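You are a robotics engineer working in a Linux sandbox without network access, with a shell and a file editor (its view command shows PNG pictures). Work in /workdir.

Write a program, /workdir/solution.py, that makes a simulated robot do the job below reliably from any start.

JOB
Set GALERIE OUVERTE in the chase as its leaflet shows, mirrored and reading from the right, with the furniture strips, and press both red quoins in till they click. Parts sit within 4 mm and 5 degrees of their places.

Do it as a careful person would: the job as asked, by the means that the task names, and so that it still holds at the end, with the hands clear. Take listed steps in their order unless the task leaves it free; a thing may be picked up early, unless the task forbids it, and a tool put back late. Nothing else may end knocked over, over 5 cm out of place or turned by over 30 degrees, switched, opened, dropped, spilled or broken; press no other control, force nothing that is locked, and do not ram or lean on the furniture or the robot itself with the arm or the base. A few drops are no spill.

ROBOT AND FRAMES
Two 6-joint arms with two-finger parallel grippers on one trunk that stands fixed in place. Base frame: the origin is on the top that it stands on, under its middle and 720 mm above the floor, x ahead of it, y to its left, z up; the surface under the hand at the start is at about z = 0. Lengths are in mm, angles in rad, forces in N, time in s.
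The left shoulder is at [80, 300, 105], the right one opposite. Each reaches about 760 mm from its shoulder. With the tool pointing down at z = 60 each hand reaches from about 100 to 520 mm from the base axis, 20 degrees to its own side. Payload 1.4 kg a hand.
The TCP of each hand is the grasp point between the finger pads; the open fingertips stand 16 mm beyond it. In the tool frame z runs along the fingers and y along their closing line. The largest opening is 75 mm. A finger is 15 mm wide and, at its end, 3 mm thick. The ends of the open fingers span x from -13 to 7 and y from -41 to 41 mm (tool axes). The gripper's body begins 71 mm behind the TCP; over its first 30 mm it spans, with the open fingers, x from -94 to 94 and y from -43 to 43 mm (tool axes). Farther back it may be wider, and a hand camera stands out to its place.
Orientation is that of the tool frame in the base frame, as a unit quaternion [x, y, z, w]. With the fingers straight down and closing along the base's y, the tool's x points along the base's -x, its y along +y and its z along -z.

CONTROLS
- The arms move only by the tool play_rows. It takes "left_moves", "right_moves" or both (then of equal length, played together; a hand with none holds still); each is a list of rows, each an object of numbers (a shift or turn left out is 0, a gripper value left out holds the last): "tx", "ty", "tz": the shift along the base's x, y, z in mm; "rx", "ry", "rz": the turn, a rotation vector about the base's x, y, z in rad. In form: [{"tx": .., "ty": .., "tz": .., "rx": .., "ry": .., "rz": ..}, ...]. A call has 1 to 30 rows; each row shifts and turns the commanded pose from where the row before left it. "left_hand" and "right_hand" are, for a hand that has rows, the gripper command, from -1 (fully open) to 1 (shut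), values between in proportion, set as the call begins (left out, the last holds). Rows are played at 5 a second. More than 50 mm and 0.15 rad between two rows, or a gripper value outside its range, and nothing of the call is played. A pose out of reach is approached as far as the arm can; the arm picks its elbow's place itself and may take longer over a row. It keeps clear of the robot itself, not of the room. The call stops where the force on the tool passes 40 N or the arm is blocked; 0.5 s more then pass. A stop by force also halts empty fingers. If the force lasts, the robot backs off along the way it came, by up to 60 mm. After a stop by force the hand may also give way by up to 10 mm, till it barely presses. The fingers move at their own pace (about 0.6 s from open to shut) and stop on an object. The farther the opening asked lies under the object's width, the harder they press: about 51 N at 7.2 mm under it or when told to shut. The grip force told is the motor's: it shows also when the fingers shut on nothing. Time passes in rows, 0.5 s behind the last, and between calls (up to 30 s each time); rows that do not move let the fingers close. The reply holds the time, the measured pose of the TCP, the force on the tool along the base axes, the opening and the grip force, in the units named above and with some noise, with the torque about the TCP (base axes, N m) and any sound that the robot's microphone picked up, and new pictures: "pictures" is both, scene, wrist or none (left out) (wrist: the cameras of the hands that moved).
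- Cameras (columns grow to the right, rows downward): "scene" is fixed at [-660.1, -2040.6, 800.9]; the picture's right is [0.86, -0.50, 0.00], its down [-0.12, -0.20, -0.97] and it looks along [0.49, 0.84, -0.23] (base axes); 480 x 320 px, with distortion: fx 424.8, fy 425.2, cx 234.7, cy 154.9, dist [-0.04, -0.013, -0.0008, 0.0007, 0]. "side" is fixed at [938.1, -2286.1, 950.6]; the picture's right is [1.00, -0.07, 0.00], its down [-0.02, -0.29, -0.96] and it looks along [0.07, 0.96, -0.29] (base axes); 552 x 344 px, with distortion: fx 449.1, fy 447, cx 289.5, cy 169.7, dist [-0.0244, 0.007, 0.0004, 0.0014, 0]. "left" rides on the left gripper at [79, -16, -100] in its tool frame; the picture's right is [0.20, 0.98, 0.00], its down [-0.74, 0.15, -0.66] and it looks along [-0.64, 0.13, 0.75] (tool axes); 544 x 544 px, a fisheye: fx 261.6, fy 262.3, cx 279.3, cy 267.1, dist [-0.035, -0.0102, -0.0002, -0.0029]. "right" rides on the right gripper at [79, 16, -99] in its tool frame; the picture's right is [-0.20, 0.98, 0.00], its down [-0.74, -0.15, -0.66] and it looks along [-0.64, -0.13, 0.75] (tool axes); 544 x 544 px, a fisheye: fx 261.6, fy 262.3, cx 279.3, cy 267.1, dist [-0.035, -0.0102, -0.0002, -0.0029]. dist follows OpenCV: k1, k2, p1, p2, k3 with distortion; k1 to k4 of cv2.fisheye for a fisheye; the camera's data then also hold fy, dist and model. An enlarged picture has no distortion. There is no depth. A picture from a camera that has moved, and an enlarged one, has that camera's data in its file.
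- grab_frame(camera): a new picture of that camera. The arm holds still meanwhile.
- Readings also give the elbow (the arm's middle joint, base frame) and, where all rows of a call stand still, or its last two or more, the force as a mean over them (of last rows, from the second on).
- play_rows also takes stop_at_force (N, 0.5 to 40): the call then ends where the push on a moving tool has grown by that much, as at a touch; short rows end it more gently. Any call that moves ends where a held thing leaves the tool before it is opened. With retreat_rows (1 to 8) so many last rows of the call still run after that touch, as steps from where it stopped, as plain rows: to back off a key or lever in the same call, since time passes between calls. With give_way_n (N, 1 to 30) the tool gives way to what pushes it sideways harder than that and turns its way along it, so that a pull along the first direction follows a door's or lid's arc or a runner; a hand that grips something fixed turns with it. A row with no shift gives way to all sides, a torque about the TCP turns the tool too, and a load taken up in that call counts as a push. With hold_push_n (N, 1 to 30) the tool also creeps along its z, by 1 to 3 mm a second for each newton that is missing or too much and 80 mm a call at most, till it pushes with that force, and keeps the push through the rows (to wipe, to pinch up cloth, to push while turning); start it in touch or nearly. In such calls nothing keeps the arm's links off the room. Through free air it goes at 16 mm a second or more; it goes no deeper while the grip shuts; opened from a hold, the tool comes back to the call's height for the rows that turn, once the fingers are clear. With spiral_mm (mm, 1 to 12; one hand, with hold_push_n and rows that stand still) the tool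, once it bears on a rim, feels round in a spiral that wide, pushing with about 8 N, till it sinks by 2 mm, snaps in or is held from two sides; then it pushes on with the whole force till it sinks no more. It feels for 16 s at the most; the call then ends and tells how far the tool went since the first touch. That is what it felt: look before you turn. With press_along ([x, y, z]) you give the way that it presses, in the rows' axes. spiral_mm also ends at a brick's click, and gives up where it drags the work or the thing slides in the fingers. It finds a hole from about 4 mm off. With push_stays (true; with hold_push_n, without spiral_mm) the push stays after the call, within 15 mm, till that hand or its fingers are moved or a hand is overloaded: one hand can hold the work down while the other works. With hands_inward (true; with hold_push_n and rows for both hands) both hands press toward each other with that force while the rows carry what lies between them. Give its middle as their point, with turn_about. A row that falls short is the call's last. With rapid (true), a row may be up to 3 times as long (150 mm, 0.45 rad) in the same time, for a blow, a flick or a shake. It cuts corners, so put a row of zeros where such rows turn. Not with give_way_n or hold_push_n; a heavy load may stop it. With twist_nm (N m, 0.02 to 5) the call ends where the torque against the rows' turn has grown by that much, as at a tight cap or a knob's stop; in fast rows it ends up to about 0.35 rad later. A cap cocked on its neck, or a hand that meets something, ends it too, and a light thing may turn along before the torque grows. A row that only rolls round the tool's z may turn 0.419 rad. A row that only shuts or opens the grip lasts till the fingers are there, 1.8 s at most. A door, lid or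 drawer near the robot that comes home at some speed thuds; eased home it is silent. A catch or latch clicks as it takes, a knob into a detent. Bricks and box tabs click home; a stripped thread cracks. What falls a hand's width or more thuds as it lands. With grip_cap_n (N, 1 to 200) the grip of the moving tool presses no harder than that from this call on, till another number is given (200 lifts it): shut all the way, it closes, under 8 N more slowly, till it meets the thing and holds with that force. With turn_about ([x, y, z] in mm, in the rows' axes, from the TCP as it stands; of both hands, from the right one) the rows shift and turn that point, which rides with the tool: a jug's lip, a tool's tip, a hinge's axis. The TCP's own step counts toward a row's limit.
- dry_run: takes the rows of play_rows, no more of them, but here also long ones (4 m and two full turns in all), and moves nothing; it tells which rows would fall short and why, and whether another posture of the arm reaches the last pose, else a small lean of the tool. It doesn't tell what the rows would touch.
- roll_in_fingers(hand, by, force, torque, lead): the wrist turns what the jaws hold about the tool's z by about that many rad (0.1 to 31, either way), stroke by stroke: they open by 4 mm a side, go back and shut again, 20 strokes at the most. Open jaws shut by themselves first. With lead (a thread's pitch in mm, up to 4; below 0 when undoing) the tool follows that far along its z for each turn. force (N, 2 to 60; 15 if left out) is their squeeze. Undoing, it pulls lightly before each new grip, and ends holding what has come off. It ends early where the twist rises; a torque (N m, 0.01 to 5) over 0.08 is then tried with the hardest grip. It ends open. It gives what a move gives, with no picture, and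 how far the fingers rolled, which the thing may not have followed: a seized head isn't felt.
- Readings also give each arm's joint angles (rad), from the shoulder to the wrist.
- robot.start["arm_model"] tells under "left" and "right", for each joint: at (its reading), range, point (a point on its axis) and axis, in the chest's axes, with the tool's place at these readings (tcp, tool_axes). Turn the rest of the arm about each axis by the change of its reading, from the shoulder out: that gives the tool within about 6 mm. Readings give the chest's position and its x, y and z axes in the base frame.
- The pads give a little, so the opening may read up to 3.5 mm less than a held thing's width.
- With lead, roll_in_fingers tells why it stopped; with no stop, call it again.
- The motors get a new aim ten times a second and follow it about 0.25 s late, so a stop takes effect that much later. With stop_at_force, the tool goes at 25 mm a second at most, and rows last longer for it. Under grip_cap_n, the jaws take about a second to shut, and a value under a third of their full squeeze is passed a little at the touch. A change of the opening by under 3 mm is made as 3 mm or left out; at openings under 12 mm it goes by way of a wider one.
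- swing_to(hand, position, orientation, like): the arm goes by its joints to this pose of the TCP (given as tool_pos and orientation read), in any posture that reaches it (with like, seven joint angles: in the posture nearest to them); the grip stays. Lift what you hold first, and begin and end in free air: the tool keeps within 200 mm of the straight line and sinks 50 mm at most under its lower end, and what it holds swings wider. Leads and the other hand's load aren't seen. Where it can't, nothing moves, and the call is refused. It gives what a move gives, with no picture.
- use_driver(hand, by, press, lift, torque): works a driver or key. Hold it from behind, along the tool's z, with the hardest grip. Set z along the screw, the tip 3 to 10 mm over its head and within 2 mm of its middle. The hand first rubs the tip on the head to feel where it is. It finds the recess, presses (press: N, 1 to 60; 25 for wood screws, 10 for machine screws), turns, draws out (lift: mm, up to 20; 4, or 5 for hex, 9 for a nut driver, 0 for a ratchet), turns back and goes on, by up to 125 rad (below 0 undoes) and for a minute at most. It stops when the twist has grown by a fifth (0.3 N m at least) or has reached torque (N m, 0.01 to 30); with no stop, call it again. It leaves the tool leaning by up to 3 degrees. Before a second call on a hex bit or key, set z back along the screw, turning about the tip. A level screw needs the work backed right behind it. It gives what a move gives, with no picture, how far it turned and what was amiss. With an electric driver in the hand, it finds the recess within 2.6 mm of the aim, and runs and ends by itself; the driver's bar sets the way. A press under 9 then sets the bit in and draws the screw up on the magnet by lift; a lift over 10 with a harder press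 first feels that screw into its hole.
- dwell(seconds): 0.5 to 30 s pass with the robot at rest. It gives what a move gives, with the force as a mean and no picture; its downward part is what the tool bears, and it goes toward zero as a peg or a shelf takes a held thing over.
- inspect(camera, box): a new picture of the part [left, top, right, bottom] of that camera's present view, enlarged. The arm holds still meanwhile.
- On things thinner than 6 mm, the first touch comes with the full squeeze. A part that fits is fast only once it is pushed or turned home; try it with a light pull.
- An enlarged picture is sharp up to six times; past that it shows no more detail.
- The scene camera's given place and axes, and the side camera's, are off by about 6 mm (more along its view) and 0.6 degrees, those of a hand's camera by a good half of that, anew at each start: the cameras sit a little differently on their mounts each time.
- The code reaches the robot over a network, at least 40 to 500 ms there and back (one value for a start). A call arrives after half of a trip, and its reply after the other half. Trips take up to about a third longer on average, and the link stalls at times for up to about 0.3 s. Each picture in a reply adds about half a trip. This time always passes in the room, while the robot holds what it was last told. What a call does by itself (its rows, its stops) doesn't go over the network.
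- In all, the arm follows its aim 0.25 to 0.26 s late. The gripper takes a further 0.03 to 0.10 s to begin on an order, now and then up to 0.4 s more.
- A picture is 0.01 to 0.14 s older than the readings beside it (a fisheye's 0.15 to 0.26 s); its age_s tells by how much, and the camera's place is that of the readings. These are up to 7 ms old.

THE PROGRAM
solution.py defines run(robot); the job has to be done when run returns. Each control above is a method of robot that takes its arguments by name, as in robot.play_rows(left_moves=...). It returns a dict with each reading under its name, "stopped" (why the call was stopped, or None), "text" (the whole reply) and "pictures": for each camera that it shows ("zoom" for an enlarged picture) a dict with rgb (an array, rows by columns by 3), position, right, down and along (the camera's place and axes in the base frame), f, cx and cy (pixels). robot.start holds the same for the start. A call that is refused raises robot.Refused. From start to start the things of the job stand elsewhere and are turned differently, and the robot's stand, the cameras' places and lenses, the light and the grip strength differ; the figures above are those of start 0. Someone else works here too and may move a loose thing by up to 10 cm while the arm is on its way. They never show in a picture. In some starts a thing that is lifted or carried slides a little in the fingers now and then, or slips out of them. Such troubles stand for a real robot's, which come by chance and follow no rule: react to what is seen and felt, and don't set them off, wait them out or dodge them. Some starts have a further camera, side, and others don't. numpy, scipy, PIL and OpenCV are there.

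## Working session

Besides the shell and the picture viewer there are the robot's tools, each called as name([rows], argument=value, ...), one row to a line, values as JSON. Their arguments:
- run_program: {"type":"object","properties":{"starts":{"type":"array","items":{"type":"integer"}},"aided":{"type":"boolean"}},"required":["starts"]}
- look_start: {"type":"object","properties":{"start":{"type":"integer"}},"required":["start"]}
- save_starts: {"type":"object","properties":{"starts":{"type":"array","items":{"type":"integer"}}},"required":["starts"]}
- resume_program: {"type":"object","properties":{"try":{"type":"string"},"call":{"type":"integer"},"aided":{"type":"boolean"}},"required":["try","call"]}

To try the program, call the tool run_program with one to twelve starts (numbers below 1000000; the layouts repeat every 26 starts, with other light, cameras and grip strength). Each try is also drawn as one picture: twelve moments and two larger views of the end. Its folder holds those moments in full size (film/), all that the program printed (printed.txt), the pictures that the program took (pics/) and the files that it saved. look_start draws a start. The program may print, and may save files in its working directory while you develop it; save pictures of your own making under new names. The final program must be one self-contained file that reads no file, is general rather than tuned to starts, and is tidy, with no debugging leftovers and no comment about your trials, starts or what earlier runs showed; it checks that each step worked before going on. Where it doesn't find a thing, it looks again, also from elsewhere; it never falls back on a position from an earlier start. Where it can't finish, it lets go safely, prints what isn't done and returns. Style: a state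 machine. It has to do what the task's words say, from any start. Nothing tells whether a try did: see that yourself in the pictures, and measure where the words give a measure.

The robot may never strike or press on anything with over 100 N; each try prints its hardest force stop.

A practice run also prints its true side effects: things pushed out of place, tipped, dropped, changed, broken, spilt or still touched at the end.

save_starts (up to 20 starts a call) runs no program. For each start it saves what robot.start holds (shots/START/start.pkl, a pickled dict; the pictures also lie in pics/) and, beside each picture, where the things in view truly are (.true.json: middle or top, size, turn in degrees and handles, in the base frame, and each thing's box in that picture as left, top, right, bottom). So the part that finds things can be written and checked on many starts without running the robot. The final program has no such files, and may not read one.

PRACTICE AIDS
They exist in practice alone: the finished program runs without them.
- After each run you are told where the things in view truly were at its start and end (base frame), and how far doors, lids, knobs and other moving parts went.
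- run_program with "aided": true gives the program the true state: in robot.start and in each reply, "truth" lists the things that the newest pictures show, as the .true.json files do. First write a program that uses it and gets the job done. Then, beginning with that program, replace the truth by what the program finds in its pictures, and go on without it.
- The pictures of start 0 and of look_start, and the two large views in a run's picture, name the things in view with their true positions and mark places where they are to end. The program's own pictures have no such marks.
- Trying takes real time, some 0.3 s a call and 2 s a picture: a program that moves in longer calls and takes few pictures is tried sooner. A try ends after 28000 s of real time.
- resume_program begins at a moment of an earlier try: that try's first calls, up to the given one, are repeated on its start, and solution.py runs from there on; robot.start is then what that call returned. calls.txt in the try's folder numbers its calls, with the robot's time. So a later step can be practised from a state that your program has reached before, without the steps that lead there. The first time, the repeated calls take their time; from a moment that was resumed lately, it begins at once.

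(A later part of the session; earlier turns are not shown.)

```bash
cd /workdir; cat dev/x1.py; cat dev/harness.py; cat dev/dbg.py; cat solution.py; wc dev/glyphs.txt; head -c 1500 dev/glyphs.txt
```

```text
from harness import *
from dbg import *
DEG=[1,1,1,57.3,57.3,57.3]
class Bench:
    def __init__(s,robot):
        s.robot=robot; s.arms={h:Arm(robot,h) for h in('left','right')}
        s.things=world0(); s.chase=[t for t in s.things if t.kind=='chase'][0]; s.board=s.things[-1]; s.k=0
        for h,a in s.arms.items():
            mi=inverse(a.mount); mi[:3,3]={'right':(-1.45,-5.5,130.3),'left':(-3.5,-5.75,125.6)}[h]; a.mount=inverse(mi)
            a.learn(nudged(a.read,np.r_[-3,2,3,0,D(-3.2),D(-.6)] if h=='right' else np.r_[0,2,3,0,D(2.8),D(-.7)]))
    def look(s,arm,loose={},tag='',radii=(10,6,3,2)):
        pic=s.robot.grab_frame(camera=arm.side)['pictures'][arm.side]
        v=View(pic,arm.tool@arm.mount,arm.mount,arm.opening); before=arm.tool
        old={t:t.pose for t in s.things}
        sp={t:loose.get(t,np.array([.7,.7,0,0,0,.012])) for t in s.things if t is not arm.held}; sp[s.board]=FIX; sp[v]=np.array([3,3,3,.02,.02,.02])
        pickle.dump(dict(pic=pic,pose=v.pose,mount=arm.mount,opening=arm.opening,things=[(t.kind,t.pose,sp.get(t)) for t in s.things],tag=tag,side=arm.side,read=arm.read,joints=arm.joints),open('l%03d.pkl'%s.k,'wb'))
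        q=fit(v,s.things,sp,radii)
        arm.learn(v.pose@inverse(arm.mount))
        for t in q:
            if q[t][0]<15 or q[t][1]<.45 or length(t.centre-v.eye)>330: t.pose=old[t]
        n=sum(a for a,b in q.values())
        print('look %d'%s.k,tag,'call',s.robot.n,'n %d %.2f'%(n,sum(a*b for a,b in q.values())/n),'innov',difference(arm.tool,before)*DEG)
        if arm.held is not None:
            t=arm.held; t.pose=p0=arm.tool@arm.grip
            R=np.abs(arm.tool[:3,:3])
            qq=fit(v,s.things,{v:FIX,t:np.r_[R@(3,.6,3),R@(.012,.06,.012)]},(6,3,2))
            print('   held',t.kind,np.array(qq[t]),difference(t.pose,p0)*DEG)
            arm.grip=inverse(arm.tool)@t.pose
        for t in loose: print('   ',t.kind,np.array(q[t]),'moved',difference(t.pose,old[t])*DEG)
        cv2.imwrite('v%03d_%s.jpg'%(s.k,tag),draw(v,s.things)[...,::-1]); s.k+=1
        return v,q
    def rep(s,arm,tag,target):
        print('  %-9s'%tag,'c%d'%s.robot.n,'err',difference(arm.tool,target)*DEG,'aim-read',difference(arm.aim,arm.read)[:3],'F',np.array(arm.reply[arm.side+'_contact_force']),'w',arm.opening)
    def go(s,arm,tag,target,pace=40,tol=None,**kw):
        ok=arm.move(target,pace,**kw); s.rep(arm,tag,target)
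        if tol is not None:
            for i in range(3):
                n=s.robot.n; arm.settle(target,tol,1)
                if n==s.robot.n: break
                s.rep(arm,' settle',target)
        return ok
    def level(s,tool,z):
        t=tool.copy(); t[2,3]=z; return t
    def pick(s,arm,t,yaw,tip,offset=(0,0)):
        g=flat(*offset,tip+TIP,D(yaw))@DOWN; w=t.size[0] if abs(yaw)==90 else t.size[1]
        s.go(arm,'up',s.level(arm.tool,max(arm.tool[2,3],72)))
        s.go(arm,'hover',s.level(t.pose@g,70),opening=min(w+22,75))
        s.look(arm,{t:np.array([3,3,0,0,0,.05])},'pick'+t.kind[:5])
        s.go(arm,'down',t.pose@g,15,tol=(1.5,1.5,1))
        arm.set_fingers(0); s.rep(arm,'shut',t.pose@g)
        grip=inverse(arm.tool)@t.pose
        nominal=inverse(g); d=difference(grip,nominal); d[[1,3,5]]=0
        arm.held,arm.grip,arm.width=t,nudged(nominal,d),w
        s.go(arm,'lift',s.level(t.pose@g,48+tip+TIP),15)
    def release(s,arm):
        arm.held=None; arm.set_fingers(arm.width+5); s.rep(arm,'open',arm.tool)
        s.go(arm,'out',s.level(arm.tool,64),15)
    def put(s,arm,P):
        t=arm.held
        s.go(arm,'carry',s.level(P,48)@inverse(arm.grip),30)
        s.look(arm,tag='put')
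        s.go(arm,'lower',shifted(P,z=.5)@inverse(arm.grip),12,tol=(3,3,1))
        s.release(arm); t.pose=P
    def set(s,t,goal,shove,push,gap,entry=1.,tilt=0.,back=4.,points=(0,),lever=0):
        arm=s.arms['right']; shove=np.array(shove+(0,),float); push=np.array(push+(0,),float)
        def at(a,z,tl=0):
            axis=np.cross((0,0,1),shove)
            return s.chase.pose@nudged(goal,np.r_[a*shove-gap*push+(0,0,z+tl*lever),axis*tl])@inverse(arm.grip)
        s.go(arm,'carry',at(-back,33,tilt),30)
        s.look(arm,tag='set'+t.kind[:5])
        s.go(arm,'above',at(-back,24,tilt),12,tol=(1.2,1.2,2))
        s.go(arm,'entry',at(-back,entry,tilt),10,tol=(1.5,1.5,1))
        s.go(arm,'shove',at(3.5,entry,tilt),4)
        if entry>2: s.go(arm,'drop',at(3.5,-1),5)
        print('   part rel goal',difference(inverse(s.chase.pose)@t.pose,goal)*DEG)
        P=inverse(s.chase.pose)@t.pose
        s.release(arm); t.pose=s.chase.pose@flat(*P[:2,3],FLOOR,yaw_of(P))
        if gap:
            s.look(arm,{t:np.array([2,2,0,0,0,.03])},'rel')
            print('   part rel goal',difference(inverse(s.chase.pose)@t.pose,goal)*DEG)
            for p in points: s.push(t,goal,push,gap,p*shove)
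        t.pose=s.chase.pose@goal
        v,q=s.look(arm,{t:np.array([2,2,2,.03,.03,.03])},'done')
        print('   FINAL',t.kind,difference(inverse(s.chase.pose)@t.pose,goal)*DEG)
    def push(s,t,goal,push,gap,side,clear=7):
        arm=s.arms['right']; half=t.size[0]/2; yaw=D(90) if push[0] else 0
        def at(a,z): return s.chase.pose@flat(*(goal[:3,3]+side+(a-half-5)*push+(0,0,z+TIP)),yaw)@DOWN
        s.go(arm,'pabove',at(-gap-clear,30),opening=0,pace=15)
        s.go(arm,'pdown',at(-gap-clear,6),10,tol=(3,3,1.5))
        s.go(arm,'push',at(4,6),5)
        s.go(arm,'pback',at(-3,8),10)
        s.go(arm,'pup',at(-3,40),15)
    def find(s,k,x,y): return min((t for t in s.things if t.kind==k),key=lambda t:length(t.centre[:2]-(x,y)))
def row_goal(word,i,x):
    w=[LETTER_WIDTH[c] for c in word]; return flat(x,-85+sum(w[:i])+w[i]/2,FLOOR)
def ferry(b,t,P,yaw=-90,tip=7,side='left'):
    if side=='left': b.go(b.arms['right'],'park',flat(290,-260,85,D(60))@DOWN)
    A=b.arms[side]; b.pick(A,t,yaw,tip); b.put(A,P)
    if side=='left': b.go(A,'park',flat(300,310,90,D(-45))@DOWN)
def letter(b,word,i,x,at):
    R=b.arms['right']; print('=====',word[i],i); t=b.find(word[i],*at)
    if at[1]>0: ferry(b,t,flat(270,60,12))
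    elif at[1]<-400: ferry(b,t,flat(229,-344,12),side='right')
    b.pick(R,t,90,9)
    b.set(t,row_goal(word,i,x),(0,-1),(1,0),8,entry=15.5 if i==6 else 1.)
def strip(b,at,x):
    R=b.arms['right']; print('===== strip'); t=b.find('long strip',*at)
    if at[1]>0: ferry(b,t,flat(295,45,12,D(90)),tip=5); b.pick(R,t,-90,5)
    else: b.pick(R,t,90,5)
    b.set(t,flat(x,8,FLOOR),(0,-1),(1,0),9,entry=12.5,tilt=D(3),points=(0,))
def quoin(b,at,y):
    R=b.arms['right']; print('===== quoin'); t=b.find('quoin',*at)
    b.pick(R,t,0,10)
    b.set(t,flat(-58.3,y,FLOOR),(1,0),(0,-1),0,entry=14,tilt=D(6),back=3)
def first(b):
    L,R=b.arms['left'],b.arms['right']
    b.go(R,'survey',flat(310,-330,130)@DOWN); b.look(R,tag='s',radii=(14,10,6,3,2))
    b.go(R,'survey',flat(300,-150,130)@DOWN); b.look(R,tag='s')
    b.go(R,'survey',flat(300,-200,100,D(90))@DOWN); b.look(R,tag='s')
    b.go(L,'survey',flat(310,270,130)@DOWN); b.look(L,tag='s',radii=(14,10,6,3,2))
    t=b.find('short strip',473,216); ferry(b,t,flat(290,50,12,D(90)),tip=5)
    b.pick(R,t,-90,5)
    b.set(t,flat(9.5,-93.5,FLOOR,D(90)),(1,0),(0,-1),9)
STEPS=[first]
STEPS+=[lambda b,i=i,at=at:letter(b,'GALERIE',i,48,at) for i,at in enumerate([(229,-344),(307,251),(309,-344),(389,-344),(227,251),(229,-404),(387,316)])]
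STEPS+=[lambda b:strip(b,(423,-134),18.5)]
STEPS+=[lambda b,i=i,at=at:letter(b,'OUVERTE',i,-11,at) for i,at in enumerate([(308,-284),(387,251),(227,316),(307,316),(388,-284),(228,-284),(309,-404)])]
STEPS+=[lambda b:strip(b,(423,96),-40.5),lambda b:quoin(b,(459,-284),-55),lambda b:quoin(b,(459,-374),55)]
def run(robot,ck=None,n=0,lo=0,hi=99):
    robot=Proxy(robot,n); b=load(ck,robot) if ck else Bench(robot)
    for i,f in list(enumerate(STEPS))[lo:hi]:
        f(b); dump(b,'ck%02d.pkl'%(i+1),robot); print('checkpoint',i+1,'call',robot.n)
import sys,pickle,time,os
sys.path.insert(0,'/workdir/dev')
import numpy as np, cv2
class Proxy:
    """counts calls, keeps a log"""
    def __init__(s,robot,n=0): s._r=robot; s.n=n; s.start=robot.start; s.Refused=robot.Refused; s.t=robot.start.get('time_s',0)
    def __getattr__(s,k):
        f=getattr(s._r,k)
        def g(**kw):
            r=f(**kw); s.n+=1; s.t=r.get('time_s',s.t)
            if r.get('stopped') or 'out of reach' in r['text']: print('   !! call',s.n,k,'STOPPED',r['stopped'],[l for l in r['text'].split('\n') if 'reach' in l])
            for l in r['text'].split('\n'):
                if 'sound' in l.lower() or 'click' in l.lower() or 'thud' in l.lower(): print('   !! call',s.n,l)
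            s.last=r
            return r
        return g
def dump(obj,name,robot):
    class P(pickle.Pickler):
        def persistent_id(s,o): return 'robot' if o is robot else None
    with open(name,'wb') as f: P(f).dump(obj)
def load(name,robot):
    class U(pickle.Unpickler):
        def persistent_load(s,i): return robot
    with open(name,'rb') as f: return U(f).load()
import sys, pickle; sys.path.insert(0,'/workdir/dev')
import main as M
from main import *
np.set_printoptions(precision=2,suppress=True,linewidth=200)
def campose(p):
    R=np.array([p['right'],p['down'],p['along']],float).T
    U,_,V=np.linalg.svd(R); return pose(p['position'],U@V)
def toolpose(r,h): return pose(r[h+'_tool_pos'],Rotation.from_quat(r[h+'_orientation']).as_matrix())
def mkview(e):
    p=list(e['r']['pictures'].values())[0]; C=campose(p); h=e['hand']; Tl=toolpose(e['last'],h)
    m=inverse(Tl)@C; mi=inverse(m); mi[:3,3]={'right':(-1.52,-4.8,129.5),'left':(-3.5,-4.95,124.7)}[h]; v=View(p,C,inverse(mi),e['last'][h+'_grip_width']); v.mount=inverse(mi); v.read=C.copy(); v.tool=Tl; v.q=np.array(e['last'][h+'_joint angles']); v.hand=h
    return v
def draw(v,things,s=2,wanted=None,mask=True):
    im=cv2.resize(v.picture['rgb'],None,fx=s,fy=s,interpolation=cv2.INTER_CUBIC).copy()
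    if mask:
        cs,_=cv2.findContours(cv2.resize(v.clear,None,fx=s,fy=s,interpolation=cv2.INTER_NEAREST),cv2.RETR_LIST,cv2.CHAIN_APPROX_NONE)
        cv2.drawContours(im,cs,-1,(0,120,255),1)
    o,P,px,n,ch,w=expected_edges(v,things,wanted or things)
    if len(o):
        pl,me=find_edges(v,px,n,ch,2)
        ok=((np.abs(pl)<1)&(me>0.15)).any(1)
        for u,k in zip(px,ok):
            c=np.round((u+0.5)*s-0.5).astype(int); im[c[1]:c[1]+2,c[0]:c[0]+2]=(0,255,0) if k else (255,0,255)
    return im[::-1,::-1]
def mont(I,c,o='/tmp/m.png',s=1):
    I=[cv2.resize(i,None,fx=s,fy=s,interpolation=cv2.INTER_AREA) for i in I]; I+=[I[0]*0]*(-len(I)%c)
    cv2.imwrite(o,np.vstack([np.hstack(I[i:i+c]) for i in range(0,len(I),c)])[...,::-1])
def rect(v,z,x0,x1,y0,y1,s):
    xs=np.arange(x1,x0,-1/s); ys=np.arange(y1,y0,-1/s); X,Y=np.meshgrid(xs,ys,indexing='ij')
    uv=v.project(np.c_[X.ravel(),Y.ravel(),np.full(X.size,z)]).astype(np.float32).reshape(*X.shape,2)
    return cv2.remap(v.picture['rgb'],uv[...,0],uv[...,1],cv2.INTER_CUBIC)
D=np.radians
START0=[('G',229,-344,-3),('A',307,251,0),('L',309,-344,3),('E',389,-344,-1),('R',227,251,2),('I',229,-404,-2),('E',387,316,1),('O',308,-284,-2),('U',387,251,1),('V',227,316,-3),('E',307,316,0),('R',388,-284,3),('T',228,-284,-1),('E',309,-404,2),('long strip',423,96,0),('long strip',423,-134,0),('short strip',473,216,0),('chase',288,-114,0),('quoin',459,-284,0),('quoin',459,-374,0)]
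def world0(): return [Thing(k,flat(x,y,12,D(a))) for k,x,y,a in START0]+[Thing('board',flat(347.3,-43.3,0))]
FIX=np.zeros(6); CAM=np.array([8,8,8,.06,.06,.06])
def loadlook(f):
    d=pickle.load(open(f,'rb')); v=View(d['pic'],d['pose'],d['mount'],d['opening'])
    W=[Thing(k,p) for k,p,_ in d['things']]; sp={t:s for t,(_,_,s) in zip(W,d['things']) if s is not None}; sp[v]=np.array([3,3,3,.02,.02,.02]); v.d=d
    return v,W,sp
DEG=np.array([1,1,1,57.3,57.3,57.3])
import sys; sys.path.insert(0,'/workdir/dev')
import x1
def run(robot): x1.run(robot,'/workdir/runs/011_start0/ck05.pkl',159,5)
  28  496 2203 dev/glyphs.txt
# Outlines of the mirrored faces as x y pairs in tenths of a mm, with the ink on the left hand.
GLYPHS = {
    "G": ["51 124 51 29 94 26 111 13 111 -12 94 -23 -92 -22 -107 -7 -107 14 -95 26 -69 29 -69 8 6 8 6 143 "
          "-67 143 -69 124 -171 124 -186 92 -196 54 -201 2 -197 -36 -180 -73 -151 -104 -109 -127 -60 -139 0 "
          "-143 62 -138 117 -124 151 -105 177 -77 196 -36 201 13 196 61 186 98 167 124"],
    "A": ["-113 138 -114 154 -201 154 -201 -2 -113 -2 -112 22 -74 17 -74 -35 -113 -39 -114 -17 -201 -17 "
          "-201 -154 -114 -154 -113 -137 201 -72 201 71",
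          "91 -9 -17 -20 -17 7"],
    "L": ["118 43 117 11 -111 11 -111 38 -67 42 -67 116 -201 116 -201 -116 -115 -116 -113 -97 117 -97 117 "
          "-116 201 -116 201 43"],
    "E": ["47 109 47 35 117 35 117 1 37 1 36 28 -22 28 -22 1 -110 1 -110 35 -32 35 -32 109 -201 109 -201 "
          "-107 -113 -107 -112 -91 115 -91 117 -109 201 -109 201 109"],
    "R": ["201 25 197 62 184 89 156 109 124 119 79 121 38 118 8 105 -11 84 -17 98 -36 111 -67 118 -111 119 "
          "-112 135 -201 135 -201 22 -67 21 -44 16 -32 2 -29 -15 -111 -15 -112 7 -201 7 -201 -135 -112 -135 "
          "-111 -116 116 -116 117 -135 201 -135",
          "117 -16 36 -16 38 7 59 20 96 20 116 7"],
    "I": ["118 76 117 58 -112 58 -115 75 -201 75 -201 -76 -115 -76 -113 -56 117 -58 118 -76 201 -76 201 76"],
    "O": ["197 30 185 60 160 86 121 108 69 121 1 125 -68 121 -120 108 -156 89 -184 62 -197 33 -201 -1 -197 "
          "-32 -185 -60 -
```

View /workdir/start0/pics/000_right.png

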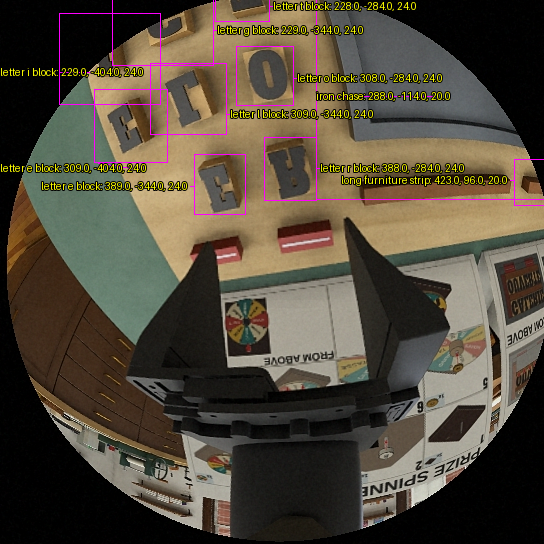

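View /workdir/start0/pics/000_left.png

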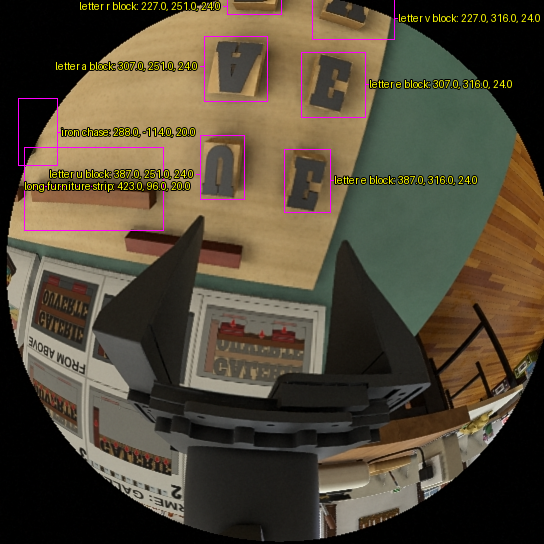

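```bash
cd /workdir; ls runs runs/011_start0 runs/012_start0 | head -200; ls shots/0 shots/0/pics; cat runs/011_start0/printed.txt | head -150
```

```text
runs:
002_start1
004_start0
005_start0
006_start0
007_start0
008_start0
009_start0
010_start0
011_start0
012_start0

runs/011_start0:
calls.txt
ck01.pkl
ck02.pkl
ck03.pkl
ck04.pkl
ck05.pkl
ck06.pkl
ck07.pkl
ck08.pkl
ck09.pkl
ck10.pkl
ck11.pkl
ck12.pkl
ck13.pkl
ck14.pkl
ck15.pkl
ck16.pkl
film
film.png
l000.pkl
l001.pkl
l002.pkl
l003.pkl
l004.pkl
l005.pkl
l006.pkl
l007.pkl
l008.pkl
l009.pkl
l010.pkl
l011.pkl
l012.pkl
l013.pkl
l014.pkl
l015.pkl
l016.pkl
l017.pkl
l018.pkl
l019.pkl
l020.pkl
l021.pkl
l022.pkl
l023.pkl
l024.pkl
l025.pkl
l026.pkl
l027.pkl
l028.pkl
l029.pkl
l030.pkl
l031.pkl
l032.pkl
l033.pkl
l034.pkl
l035.pkl
l036.pkl
l037.pkl
l038.pkl
l039.pkl
l040.pkl
l041.pkl
l042.pkl
l043.pkl
l044.pkl
l045.pkl
l046.pkl
l047.pkl
l048.pkl
l049.pkl
l050.pkl
l051.pkl
l052.pkl
l053.pkl
l054.pkl
l055.pkl
l056.pkl
l057.pkl
l058.pkl
l059.pkl
l060.pkl
l061.pkl
l062.pkl
l063.pkl
l064.pkl
l065.pkl
l066.pkl
l067.pkl
l068.pkl
l069.pkl
l070.pkl
l071.pkl
l072.pkl
l073.pkl
l074.pkl
l075.pkl
l076.pkl
l077.pkl
l078.pkl
l079.pkl
l080.pkl
l081.pkl
l082.pkl
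l083.pkl
l084.pkl
l085.pkl
l086.pkl
l087.pkl
pics
printed.txt
solution.py
v000_s.jpg
v001_s.jpg
v002_s.jpg
v003_s.jpg
v004_pickshort.jpg
v005_put.jpg
v006_pickshort.jpg
v007_setshort.jpg
v008_rel.jpg
v009_done.jpg
v010_pickG.jpg
v011_setG.jpg
v012_rel.jpg
v013_done.jpg
v014_pickA.jpg
v015_put.jpg
v016_pickA.jpg
v017_setA.jpg
v018_rel.jpg
v019_done.jpg
v020_pickL.jpg
v021_setL.jpg
v022_rel.jpg
v023_done.jpg
v024_pickE.jpg
v025_setE.jpg
v026_rel.jpg
v027_done.jpg
v028_pickR.jpg
v029_put.jpg
v030_pickR.jpg
v031_setR.jpg
v032_rel.jpg
v033_done.jpg
v034_pickI.jpg
v035_put.jpg
v036_pickI.jpg
v037_setI.jpg
v038_rel.jpg
v039_done.jpg
v040_pickE.jpg
v041_put.jpg
v042_pickE.jpg
v043_setE.jpg
v044_rel.jpg
v045_done.jpg
v046_picklong .jpg
v047_setlong .jpg
v048_rel.jpg
v049_done.jpg
v050_pickO.jpg
v051_setO.jpg
v052_rel.jpg
v053_done.jpg
v054_pickU.jpg
v055_put.jpg
v056_pickU.jpg
v057_setU.jpg
v058_rel.jpg
v059_done.jpg
v060_pickV.jpg
v061_put.jpg
v062_pickV.jpg
v063_setV.jpg
v064_rel.jpg
v065_done.jpg
v066_pickE.jpg
v067_put.jpg
v068_pickE.jpg
v069_setE.jpg
v070_rel.jpg
v071_done.jpg
v072_pickR.jpg
v073_setR.jpg
v074_rel.jpg
v075_done.jpg
v076_pickT.jpg
shots/0:
pics
start.pkl

shots/0/pics:
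000_left.json
000_left.png
000_left.true.json
000_right.json
000_right.png
000_right.true.json
000_scene.json
000_scene.png
000_scene.true.json
000_side.json
000_side.png
000_side.true.json
  survey    c1 err [ 0.08  1.72 -0.87  0.3   0.35 -0.24] aim-read [-0.07 -1.71  0.84] F [1.9 0.4 1. ] w 74.9
look 0 s call 2 n 1533 0.82 innov [ 1.95 -1.18  0.03 -0.92  0.13  0.05]
  survey    c3 err [ 0.34 -0.55  0.4   0.16 -0.23  0.28] aim-read [-0.34  0.52 -0.37] F [-0.9 -1.1 -1.8] w 74.9
look 1 s call 4 n 1796 0.92 innov [ 3.09  0.97 -1.6  -0.91 -0.62 -0.43]
  survey    c5 err [ 1.3   0.61  0.45 -0.13  0.1  -0.16] aim-read [-1.33 -0.61 -0.45] F [2.8 2.1 1. ] w 74.9
look 2 s call 6 n 1195 0.80 innov [-2.49 -0.43  0.95 -0.28 -0.64 -0.05]
  survey    c7 err [ 0.61  0.14 -1.49 -0.2   0.73 -0.33] aim-read [-0.6  -0.16  1.56] F [5.6 0.  3. ] w 74.9
look 3 s call 8 n 1143 0.87 innov [-1.2  -1.04 -1.59 -0.42  0.04 -0.18]
  up        c9 err [-0.3  -0.02 -0.2  -0.   -0.    0.  ] aim-read [0.31 0.01 0.19] F [0.4 0.  0. ] w 74.9
  hover     c10 err [-1.62  0.94  1.15 -0.09 -0.12  0.16] aim-read [ 1.6  -0.96 -1.16] F [-10.7   3.4  -2.4] w 39.1
look 4 pickshort call 11 n 586 0.87 innov [ 0.12  0.45 -2.7  -0.89  0.91 -0.03]
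    short strip [149.37   0.91] moved [-0.59  0.72 -0.    0.   -0.   -0.02]
  down      c12 err [ 0.51 -0.46  3.17 -0.53 -0.09  0.04] aim-read [-0.48  0.39 -3.22] F [0.7 0.3 1.7] w 39.1
   settle   c13 err [-0.32  0.21  0.33  0.05 -0.   -0.05] aim-read [-0.19  0.24 -3.49] F [0.2 1.  1.3] w 39.1
  shut      c14 err [-0.3   0.43  0.41  0.37 -0.16 -0.23] aim-read [-0.19  0.04 -3.59] F [0.6 0.9 1.7] w 16.0
  lift      c15 err [-0.35  1.02 -5.84  0.35  0.33 -0.06] aim-read [ 0.28 -0.98  5.92] F [-0.2  0.5 -1.6] w 16.0
  carry     c16 err [ 0.96  0.37 -3.16  0.14  0.73 -0.21] aim-read [-0.97 -0.42  3.34] F [ 1.4 -1.5  0.5] w 16.0
look 5 put call 17 n 1081 0.85 innov [ 0.19  1.16 -1.41  0.73 -0.53 -0.12]
   held short strip [78.36  0.95] [ 0.72  0.34 -1.97  0.18  0.7   0.07]
  lower     c18 err [ 1.28  0.23  2.75  0.04 -0.25 -0.27] aim-read [-1.26 -0.33 -2.78] F [-0.1  1.   1.2] w 16.0
   settle   c19 err [-0.45  0.6  -0.94  0.05  0.32  0.09] aim-read [-0.84 -0.86 -1.72] F [ 0.4 -0.4  0.8] w 16.0
  open      c20 err [0. 0. 0. 0. 0. 0.] aim-read [-1.04 -0.46 -1.62] F [ 0.1 -0.2  0.6] w 22.0
  out       c21 err [ 0.78 -0.72 -4.64  0.24  0.22 -0.  ] aim-read [-0.79  0.79  4.69] F [-0.2  0.  -1.4] w 22.0
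  park      c22 err [ 1.83  1.7  -3.05  0.09 -0.08 -0.26] aim-read [-1.88 -1.73  3.03] F [ 1.  -0.3 -1.9] w 22.0
  up        c23 err [ 0.08 -0.12  0.62 -0.17  0.    0.16] aim-read [-0.11  0.11 -0.61] F [-1.3 -0.4 -2.3] w 74.9
  hover     c24 err [ 0.52 -0.75  0.71 -0.12 -0.25 -0.18] aim-read [-0.53  0.73 -0.65] F [1.4 1.7 0.2] w 39.1
look 6 pickshort call 25 n 1384 0.83 innov [-0.58  0.18 -4.2  -0.91 -0.14  0.01]
    short strip [189.47   0.73] moved [-0.03  0.64 -0.   -0.    0.    0.19]
  down      c26 err [ 0.31 -0.44  1.01 -0.22 -0.16 -0.  ] aim-read [-0.33  0.44 -0.98] F [0.6 0.3 0.8] w 39.1
   settle   c27 err [ 0.2  -0.04  0.87 -0.22 -0.16  0.  ] aim-read [-0.54  0.48 -1.89] F [-1.  -2.4 -0.6] w 39.1
  shut      c28 err [-0.    0.35  0.97 -0.1  -0.05  0.  ] aim-read [-0.34  0.08 -1.99] F [-2.3 -2.3 -0.1] w 16.0
  lift      c29 err [ 1.44  0.37 -1.44 -0.14 -0.04  0.11] aim-read [-1.42 -0.39  1.46] F [-2.4 -2.8 -0.8] w 16.0
  carry     c30 err [ 0.17  1.25 -1.04 -0.06  0.4  -0.07] aim-read [-0.18 -1.24  0.96] F [2.3 1.3 0.6] w 16.0
look 7 setshort call 31 n 1466 0.95 innov [-1.75  0.52 -0.13 -0.19  0.06 -0.01]
   held short strip [99.82  0.79] [ 2.05 -0.33 -0.94 -0.37  0.15 -0.12]
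  above     c32 err [-0.42  0.52 -1.14 -0.27  0.38 -0.05] aim-read [ 0.41 -0.49  1.06] F [1.2 0.9 0.1] w 16.0
  entry     c33 err [ 0.8   2.    1.13 -0.03 -0.19  0.06] aim-read [-0.83 -1.93 -1.12] F [-0.3 -0.6  1.2] w 16.0
   settle   c34 err [ 0.82  1.28  1.39 -0.03 -0.42 -0.06] aim-read [-1.63 -3.24 -2.44] F [2.1 0.9 2. ] w 16.0
   settle   c35 err [ 0.62  0.51  0.96  0.42 -0.07 -0.27] aim-read [-2.26 -3.81 -3.44] F [1.3 0.  2.9] w 16.0
  shove     c36 err [-3.54  1.32  0.79  0.18  0.62 -0.16] aim-read [ 3.49 -1.28 -0.91] F [-1.6  0.4 -0.9] w 16.0
   part rel goal [-0.29 10.38  1.77  0.18  0.62 -0.16]
  open      c37 err [0. 0. 0. 0. 0. 0.] aim-read [ 2.79 -1.38 -0.61] F [-1.4  0.   0. ] w 22.0
  out       c38 err [ 0.93  1.07 -1.74 -0.24  0.35  0.23] aim-read [-0.94 -1.06  1.7 ] F [ 0.1  0.1 -1.9] w 22.0
look 8 rel call 39 n 1550 0.93 innov [ 0.46 -0.73  0.12  0.05 -0.19 -0.11]
    short strip [148.81   0.68] moved [-0.47 -0.48 -0.   -0.    0.    0.04]
   part rel goal [-0.67  9.9  -0.    0.   -0.   -0.12]
  pabove    c40 err [-0.92 -0.29  0.84  0.23  0.11  0.18] aim-read [ 0.89  0.27 -0.85] F [-2.  -0.6  1.5] w 0.0
  pdown     c41 err [ 0.27 -0.25  1.86  0.23 -0.11  0.18] aim-read [-0.3   0.22 -1.83] F [0.6 0.  1.1] w 0.0
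   settle   c42 err [ 0.1  -0.05 -0.39  0.01  0.23 -0.28] aim-read [-0.37  0.27 -1.5 ] F [ 0.3 -0.6  1. ] w 0.0
  push      c43 err [ 0.16  2.84 -1.29  0.03  0.47 -0.04] aim-read [-0.19 -2.79  1.2 ] F [1.6 1.7 0.3] w 0.0
  pback     c44 err [-1.06 -0.26 -2.24  0.05  0.46  0.07] aim-read [1.07 0.22 2.15] F [-4.  -1.7 -1.5] w 0.0
  pup       c45 err [-0.17 -0.28 -3.71 -0.07  0.57  0.06] aim-read [0.2  0.23 3.63] F [ 0.4  0.5 -1.4] w 0.0
look 9 done call 46 n 1603 0.96 innov [-0.01 -0.1  -0.23  0.02 -0.05 -0.04]
    short strip [79.89  0.95] moved [ 0.08 -0.06 -2.31  1.15 -0.64  0.23]
   FINAL short strip [ 0.06 -0.04 -2.31  1.15 -0.63  0.21]
checkpoint 1 call 46
===== G 0
  up        c47 err [-0.05 -0.28 -2.15  0.    0.12 -0.11] aim-read [0.08 0.26 2.15] F [-0.4  0.3 -0.9] w 0.0
  hover     c48 err [ 2.32  1.05  0.62 -0.32 -0.25 -0.19] aim-read [-2.32 -0.95 -0.54] F [1.3 0.7 0.7] w 63.5
look 10 pickG call 49 n 1136 0.84 innov [ 0.5   0.6  -0.39  0.18 -0.35  0.  ]
    G [102.94   0.9 ] moved [ 0.27  0.9  -0.   -0.   -0.    0.22]
  down      c50 err [ 0.04  0.51  1.2  -0.14 -0.27 -0.32] aim-read [-0.06 -0.45 -1.19] F [-0.2  0.6  0.9] w 63.5
   settle   c51 err [-0.35  0.37 -0.32 -0.14  0.23  0.08] aim-read [ 0.3  -0.86 -0.89] F [0.3 1.1 0.6] w 63.5
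  shut      c52 err [-0.24  0.79 -0.32 -0.23  0.15  0.32] aim-read [ 0.2  -1.26 -0.89] F [0.9 0.9 0.5] w 41.4
  lift      c53 err [-0.07  0.55 -2.4  -0.22 -0.03 -0.  ] aim-read [ 0.12 -0.51  2.39] F [ 3.8 -1.5  0.9] w 41.4
  carry     c54 err [ 1.51 -0.44  0.48  0.03 -0.1  -0.31] aim-read [-1.5   0.43 -0.46] F [-2.5 -1.5 -0.7] w 41.4
look 11 setG call 55 n 1171 0.76 innov [ 0.02 -0.05  0.22  0.   -0.18 -0.01]
   held G [78.94  0.95] [ 0.14  0.19  0.17 -0.2  -0.09 -0.11]
  above     c56 err [ 1.1  -0.27  3.28  0.07 -0.29  0.02] aim-read [-1.15  0.29 -3.23] F [2.1 2.  2. ] w 41.4
   settle   c57 err [-0.54 -0.6  -1.43 -0.34  0.28  0.02] aim-read [-0.56  0.86 -1.91] F [ 0.  -0.3  0. ] w 41.4
  entry     c58 err [ 0.12 -0.54  0.71 -0.25  0.04  0.02] aim-read [-0.15  0.55 -0.71] F [1.4 0.6 0.2] w 41.4
  shove     c59 err [-0.23  2.66 -0.09 -0.28  0.2   0.02] aim-read [ 0.19 -2.6  -0.  ] F [1.9 2.8 0.4] w 41.4
   part rel goal [-8.32 -0.96  0.92 -0.28  0.2   0.02]
  open      c60 err [0. 0. 0. 0. 0. 0.] aim-read [ 0.19 -1.   -0.  ] F [0.9 1.9 0.2] w 47.5
  out       c61 err [ 0.04  0.25 -2.83 -0.16 -0.01 -0.09] aim-read [-0.01 -0.25  2.82] F [ 0.5  0.5 -1.6] w 47.5
look 12 rel call 62 n 1188 0.75 innov [-0.65  1.17  0.02 -0.    0.03  0.22]
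    G [84.63  0.93] moved [-0.82  1.71  0.   -0.   -0.    0.03]
   part rel goal [-9.09  1.02  0.   -0.    0.    0.12]
  pabove    c63 err [-0.33 -0.99  0.37 -0.21  0.3   0.08] aim-read [ 0.31  0.96 -0.41] F [2.7 0.9 0.5] w 0.0
  pdown     c64 err [-0.08 -0.97  2.01  0.13 -0.18 -0.09] aim-read [ 0.06  0.97 -1.99] F [ 0.2 -0.4  1.2] w 0.0
   settle   c65 err [-0.26  0.12 -1.06 -0.11  0.22 -0.09] aim-read [ 0.34  0.85 -0.99] F [ 0.3 -0.8 -0.1] w 0.0
  push      c66 err [-3.48  0.51  0.8  -0.25  0.31 -0.16] aim-read [ 3.44 -0.46 -0.91] F [-1.7  0.9  3.5] w 0.0
  pback     c67 err [-0.19  0.24 -0.78 -0.32  0.39 -0.01] aim-read [ 0.18 -0.24  0.71] F [ 3.1 -0.1  0.4] w 0.0
  pup       c68 err [-2.25 -0.2  -2.14 -0.15  0.22  0.  ] aim-read [2.27 0.21 2.08] F [ 0.4 -0.1 -2. ] w 0.0
look 13 done call 69 n 1379 0.75 innov [ 0.76 -1.49  0.26  0.11 -0.05 -0.31]
    G [77.31  0.99] moved [-0.06  0.51  0.39 -0.58  0.22  0.2 ]
   FINAL G [ 0.02  0.5   0.39 -0.58  0.22  0.04]
checkpoint 2 call 69
===== A 1
  up        c70 err [-0.3   0.65 -0.2  -0.13 -0.11  0.  ] aim-read [ 0.3  -0.7   0.19] F [-1.1  0.  -0.2] w 22.0
  hover     c71 err [-1.71  0.45 -1.87 -0.    0.39  0.24] aim-read [ 1.69 -0.45  1.97] F [1.7 0.  1. ] w 64.2
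look 14 pickA call 72 n 793 0.87 innov [ 1.21  0.44  0.1  -0.2  -0.06 -0.  ]
    A [108.14   0.88] moved [-0.33 -1.22  0.    0.   -0.   -0.53]
  down      c73 err [-0.33 -0.04  1.46 -0.26  0.08  0.19] aim-read [ 0.34 -0.01 -1.49] F [ 0.8 -0.1  1.5] w 64.2
   settle   c74 err [-1.1  -1.1  -0.48  0.09  0.24 -0.3 ] aim-read [ 1.47  1.23 -0.95] F [0.8 1.5 0.5] w 64.2
  shut      c75 err [-0.92 -0.5  -1.17  0.24  0.08 -0.31] aim-read [ 1.27  0.63 -0.25] F [ 0.5 -1.   1. ] w 41.4
  lift      c76 err [-1.11 -0.48 -3.25  0.32  0.33 -0.3 ] aim-read [1.12 0.62 3.36] F [ 0.9  1.2 -2. ] w 41.4
  carry     c77 err [ 0.95 -0.44 -2.02 -0.28 -0.23 -0.2 ] aim-read [-0.97  0.46  1.91] F [ 1.1 -0.4  0.3] w 41.4
look 15 put call 78 n 416 0.88 innov [ 0.1   0.92  0.61  0.27 -0.05 -0.07]
   held A [82.28  0.79] [0.12 1.71 0.67 1.15 0.01 0.22]
  lower     c79 err [ 0.57  0.11  0.03  0.07 -0.2   0.04] aim-read [-0.57 -0.11 -0.1 ] F [ 0.1 -0.6  1.3] w 41.4
  open      c80 err [0. 0. 0. 0. 0. 0.] aim-read [-0.17 -0.31  0.4 ] F [0.8 0.7 0.1] w 47.5
  out       c81 err [ 0.78 -0.76 -4.1   0.58  0.25 -0.  ] aim-read [-0.77  0.83  4.17] F [-0.4 -0.3 -1.2] w 47.5
  park      c82 err [-0.13 -1.77 -2.25  0.11  0.16 -0.6 ] aim-read [0.13 1.9  2.26] F [ 0.9 -0.9 -0.7] w 47.5
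  up        c83 err [-0.54  0.03 -0.47  0.08 -0.24 -0.  ] aim-read [ 0.55 -0.02  0.49] F [1.2 0.4 0.3] w 0.0
  hover     c84 err [-0.32 -0.91  1.16  0.24 -0.33 -0.09] aim-read [ 0.31  0.95 -1.08] F [-0.9 -2.9 -1.9] w 63.8
look 16 pickA call 85 n 628 0.98 innov [ 0.    0.26 -0.42  0.32 -0.41 -0.16]
    A [104.18   0.9 ] moved [ 0.07 -0.38 -0.   -0.   -0.    0.07]
  down      c86 err [-0.9  -1.6   3.05 -0.11 -0.41 -0.08] aim-read [ 0.84  1.65 -3.02] F [ 1.2 -0.3  1.3] w 63.8
   settle   c87 err [-0.22 -0.28 -1.46 -0.43  0.07 -0.24] aim-read [ 1.14  1.85 -1.67] F [-1.4 -3.2 -1.3] w 63.8
   settle   c88 err [ 0.29  0.92 -1.23 -0.2   0.16  0.09] aim-read [ 0.87  0.93 -0.42] F [-0.4 -1.4 -0.1] w 63.8
   settle   c89 err [-0.2   0.41 -2.33 -0.12  0.4   0.09] aim-read [1.08 0.52 1.91] F [0.6 3.2 0. ] w 63.8
  shut      c90 err [-0.19  0.91 -2.31  0.12  0.32  0.26] aim-read [1.08 0.02 1.91] F [ 0.6  1.9 -0.4] w 41.4
  lift      c91 err [-1.06  2.11 -0.15  0.13  0.15  0.17] aim-read [ 1.05 -2.1   0.1 ] F [ -6.1 -13.   -3.5] w 41.4
  carry     c92 err [-2.28  0.67 -3.73 -0.34  0.75 -0.14] aim-read [ 2.31 -0.68  3.56] F [-3.5 -0.5 -1.9] w 41.4
look 17 setA call 93 n 1074 0.91 innov [-0.95  1.49  0.   -0.07 -0.11  0.24]
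   held A [86.    0.91] [-0.01  0.7  -0.32 -0.11 -0.09  0.08]
  above     c94 err [-1.71  0.19 -1.9  -0.45  0.46  0.04] aim-read [ 1.7  -0.18  1.76] F [ 1.4  1.3 -0.5] w 41.4
   settle   c95 err [-0.9   0.5  -0.48  0.04 -0.02  0.04] aim-read [ 2.61 -0.67  2.36] F [ 0.5  2.3 -0.1] w 41.4
  entry     c96 err [-1.45  1.54  2.8   0.05 -0.17  0.12] aim-read [ 1.37 -1.46 -2.81] F [-0.3  0.6  1. ] w 41.4
   settle   c97 err [-0.95  0.16 -1.19 -0.04 -0.09  0.03] aim-read [ 2.42 -1.7  -1.61] F [3.2 2.9 0.7] w 41.4
   settle   c98 err [-0.65 -0.55 -1.2  -0.04 -0.09 -0.13] aim-read [ 3.07 -1.16 -0.42] F [-0.3  1.5 -0.5] w 41.4
   settle   c99 err [ 1.44 -0.99 -0.31 -0.22  0.23 -0.13] aim-read [ 1.62 -0.21 -0.12] F [0.1 0.3 0.9] w 41.4
  shove     c100 err [ 0.81  4.78 -0.04  0.43 -0.42  0.2 ] aim-read [-0.82 -4.71  0.09] F [3.2 3.3 0.1] w 41.4
   part rel goal [-7.03  1.46  0.96  0.43 -0.42  0.2 ]
  open      c101 err [0. 0. 0. 0. 0. 0.] aim-read [ 0.48 -4.21 -0.21] F [ 1.8  2.7 -0.3] w 47.5
  out       c102 err [-0.85  0.85 -2.1  -0.08  0.23  0.09] aim-read [ 0.87 -0.85  2.05] F [-0.6 -0.3 -0.6] w 47.5
look 18 rel call 103 n 1190 0.88 innov [ 0.35 -0.95  0.01  0.02  0.03 -0.18]
    A [84.56  0.84] moved [-1.34 -0.31 -0.   -0.   -0.   -0.04]
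   part rel goal [-8.38  1.08  0.   -0.    0.    0.24]
  pabove    c104 err [-1.2   0.79 -1.31 -0.09  0.26  0.  ] aim-read [ 1.22 -0.79  1.24] F [2.6 1.1 0.4] w 0.0
  pdown     c105 err [-0.5   1.22  1.52  0.16  0.03 -0.16] aim-read [ 0.47 -1.19 -1.53] F [-0.6 -0.8  1.1] w 0.0
   settle   c106 err [-1.56 -0.21 -0.43 -0.09  0.27 -0.16] aim-read [ 2.06 -1.01 -1.15] F [-1.3  0.1  0.5] w 0.0
  push      c107 err [-2.93  1.05  0.72 -0.06  0.35 -0.23] aim-read [ 2.9  -1.01 -0.84] F [-0.4  2.8  2.1] w 0.0
  pback     c108 err [-0.56  0.37 -0.84 -0.06  0.51 -0.07] aim-read [ 0.56 -0.39  0.77] F [2.  0.9 0.4] w 0.0
  pup       c109 err [-0.8   0.12 -3.32 -0.05  0.5  -0.23] aim-read [ 0.84 -0.15  3.23] F [-1.  -1.1 -1.9] w 0.0
look 19 done call 110 n 1305 0.90 innov [ 0.6  -0.04  0.24  0.16 -0.09 -0.04]
    A [94.28  0.91] moved [ 0.36  0.79 -0.45 -0.98  0.21  0.32]
   FINAL A [ 0.32  0.8  -0.45 -0.98  0.21  0.13]
checkpoint 3 call 110
===== L 2
  up        c111 err [ 0.06  0.1  -1.39 -0.09  0.08 -0.  ] aim-read [-0.03 -0.12  1.38] F [ 0.2 -0.4 -1.5] w 0.0
  hover     c112 err [-0.48  0.58  0.64 -0.11  0.23 -0.09] aim-read [ 0.46 -0.56 -0.66] F [1.4 0.4 0.2] w 63.8
look 20 pickL call 113 n 1048 0.83 innov [-0.15  0.64 -0.23 -0.03  0.14 -0.16]
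    L [96.05  0.92] moved [-0.35  0.44 -0.   -0.   -0.   -0.01]
  down      c114 err [-0.85  0.8   3.01 -0.12  0.04 -0.23] aim-read [ 0.8  -0.75 -3.03] F [1.1 0.1 0.2] w 63.8
   settle   c115 err [-0.88  0.25 -1.07 -0.14  0.21  0.26] aim-read [ 1.74 -1.05 -1.94] F [-2.7  0.3  0.2] w 63.8
   settle   c116 err [ 0.02 -0.36 -1.42 -0.13 -0.12 -0.07] aim-read [ 1.72 -0.7  -0.47] F [-4.1  0.6 -0.7] w 63.8
   settle   c117 err [ 1.11 -0.36 -0.22 -0.05 -0.19  0.1 ] aim-read [ 0.61 -0.34 -0.24] F [-0.1 -0.2 -0.7] w 63.8
  shut      c118 err [ 0.69 -0.47  0.24 -0.06 -0.03  0.26] aim-read [ 1.01 -0.24 -0.74] F [ 0.2  0.  -0.7] w 41.4
```

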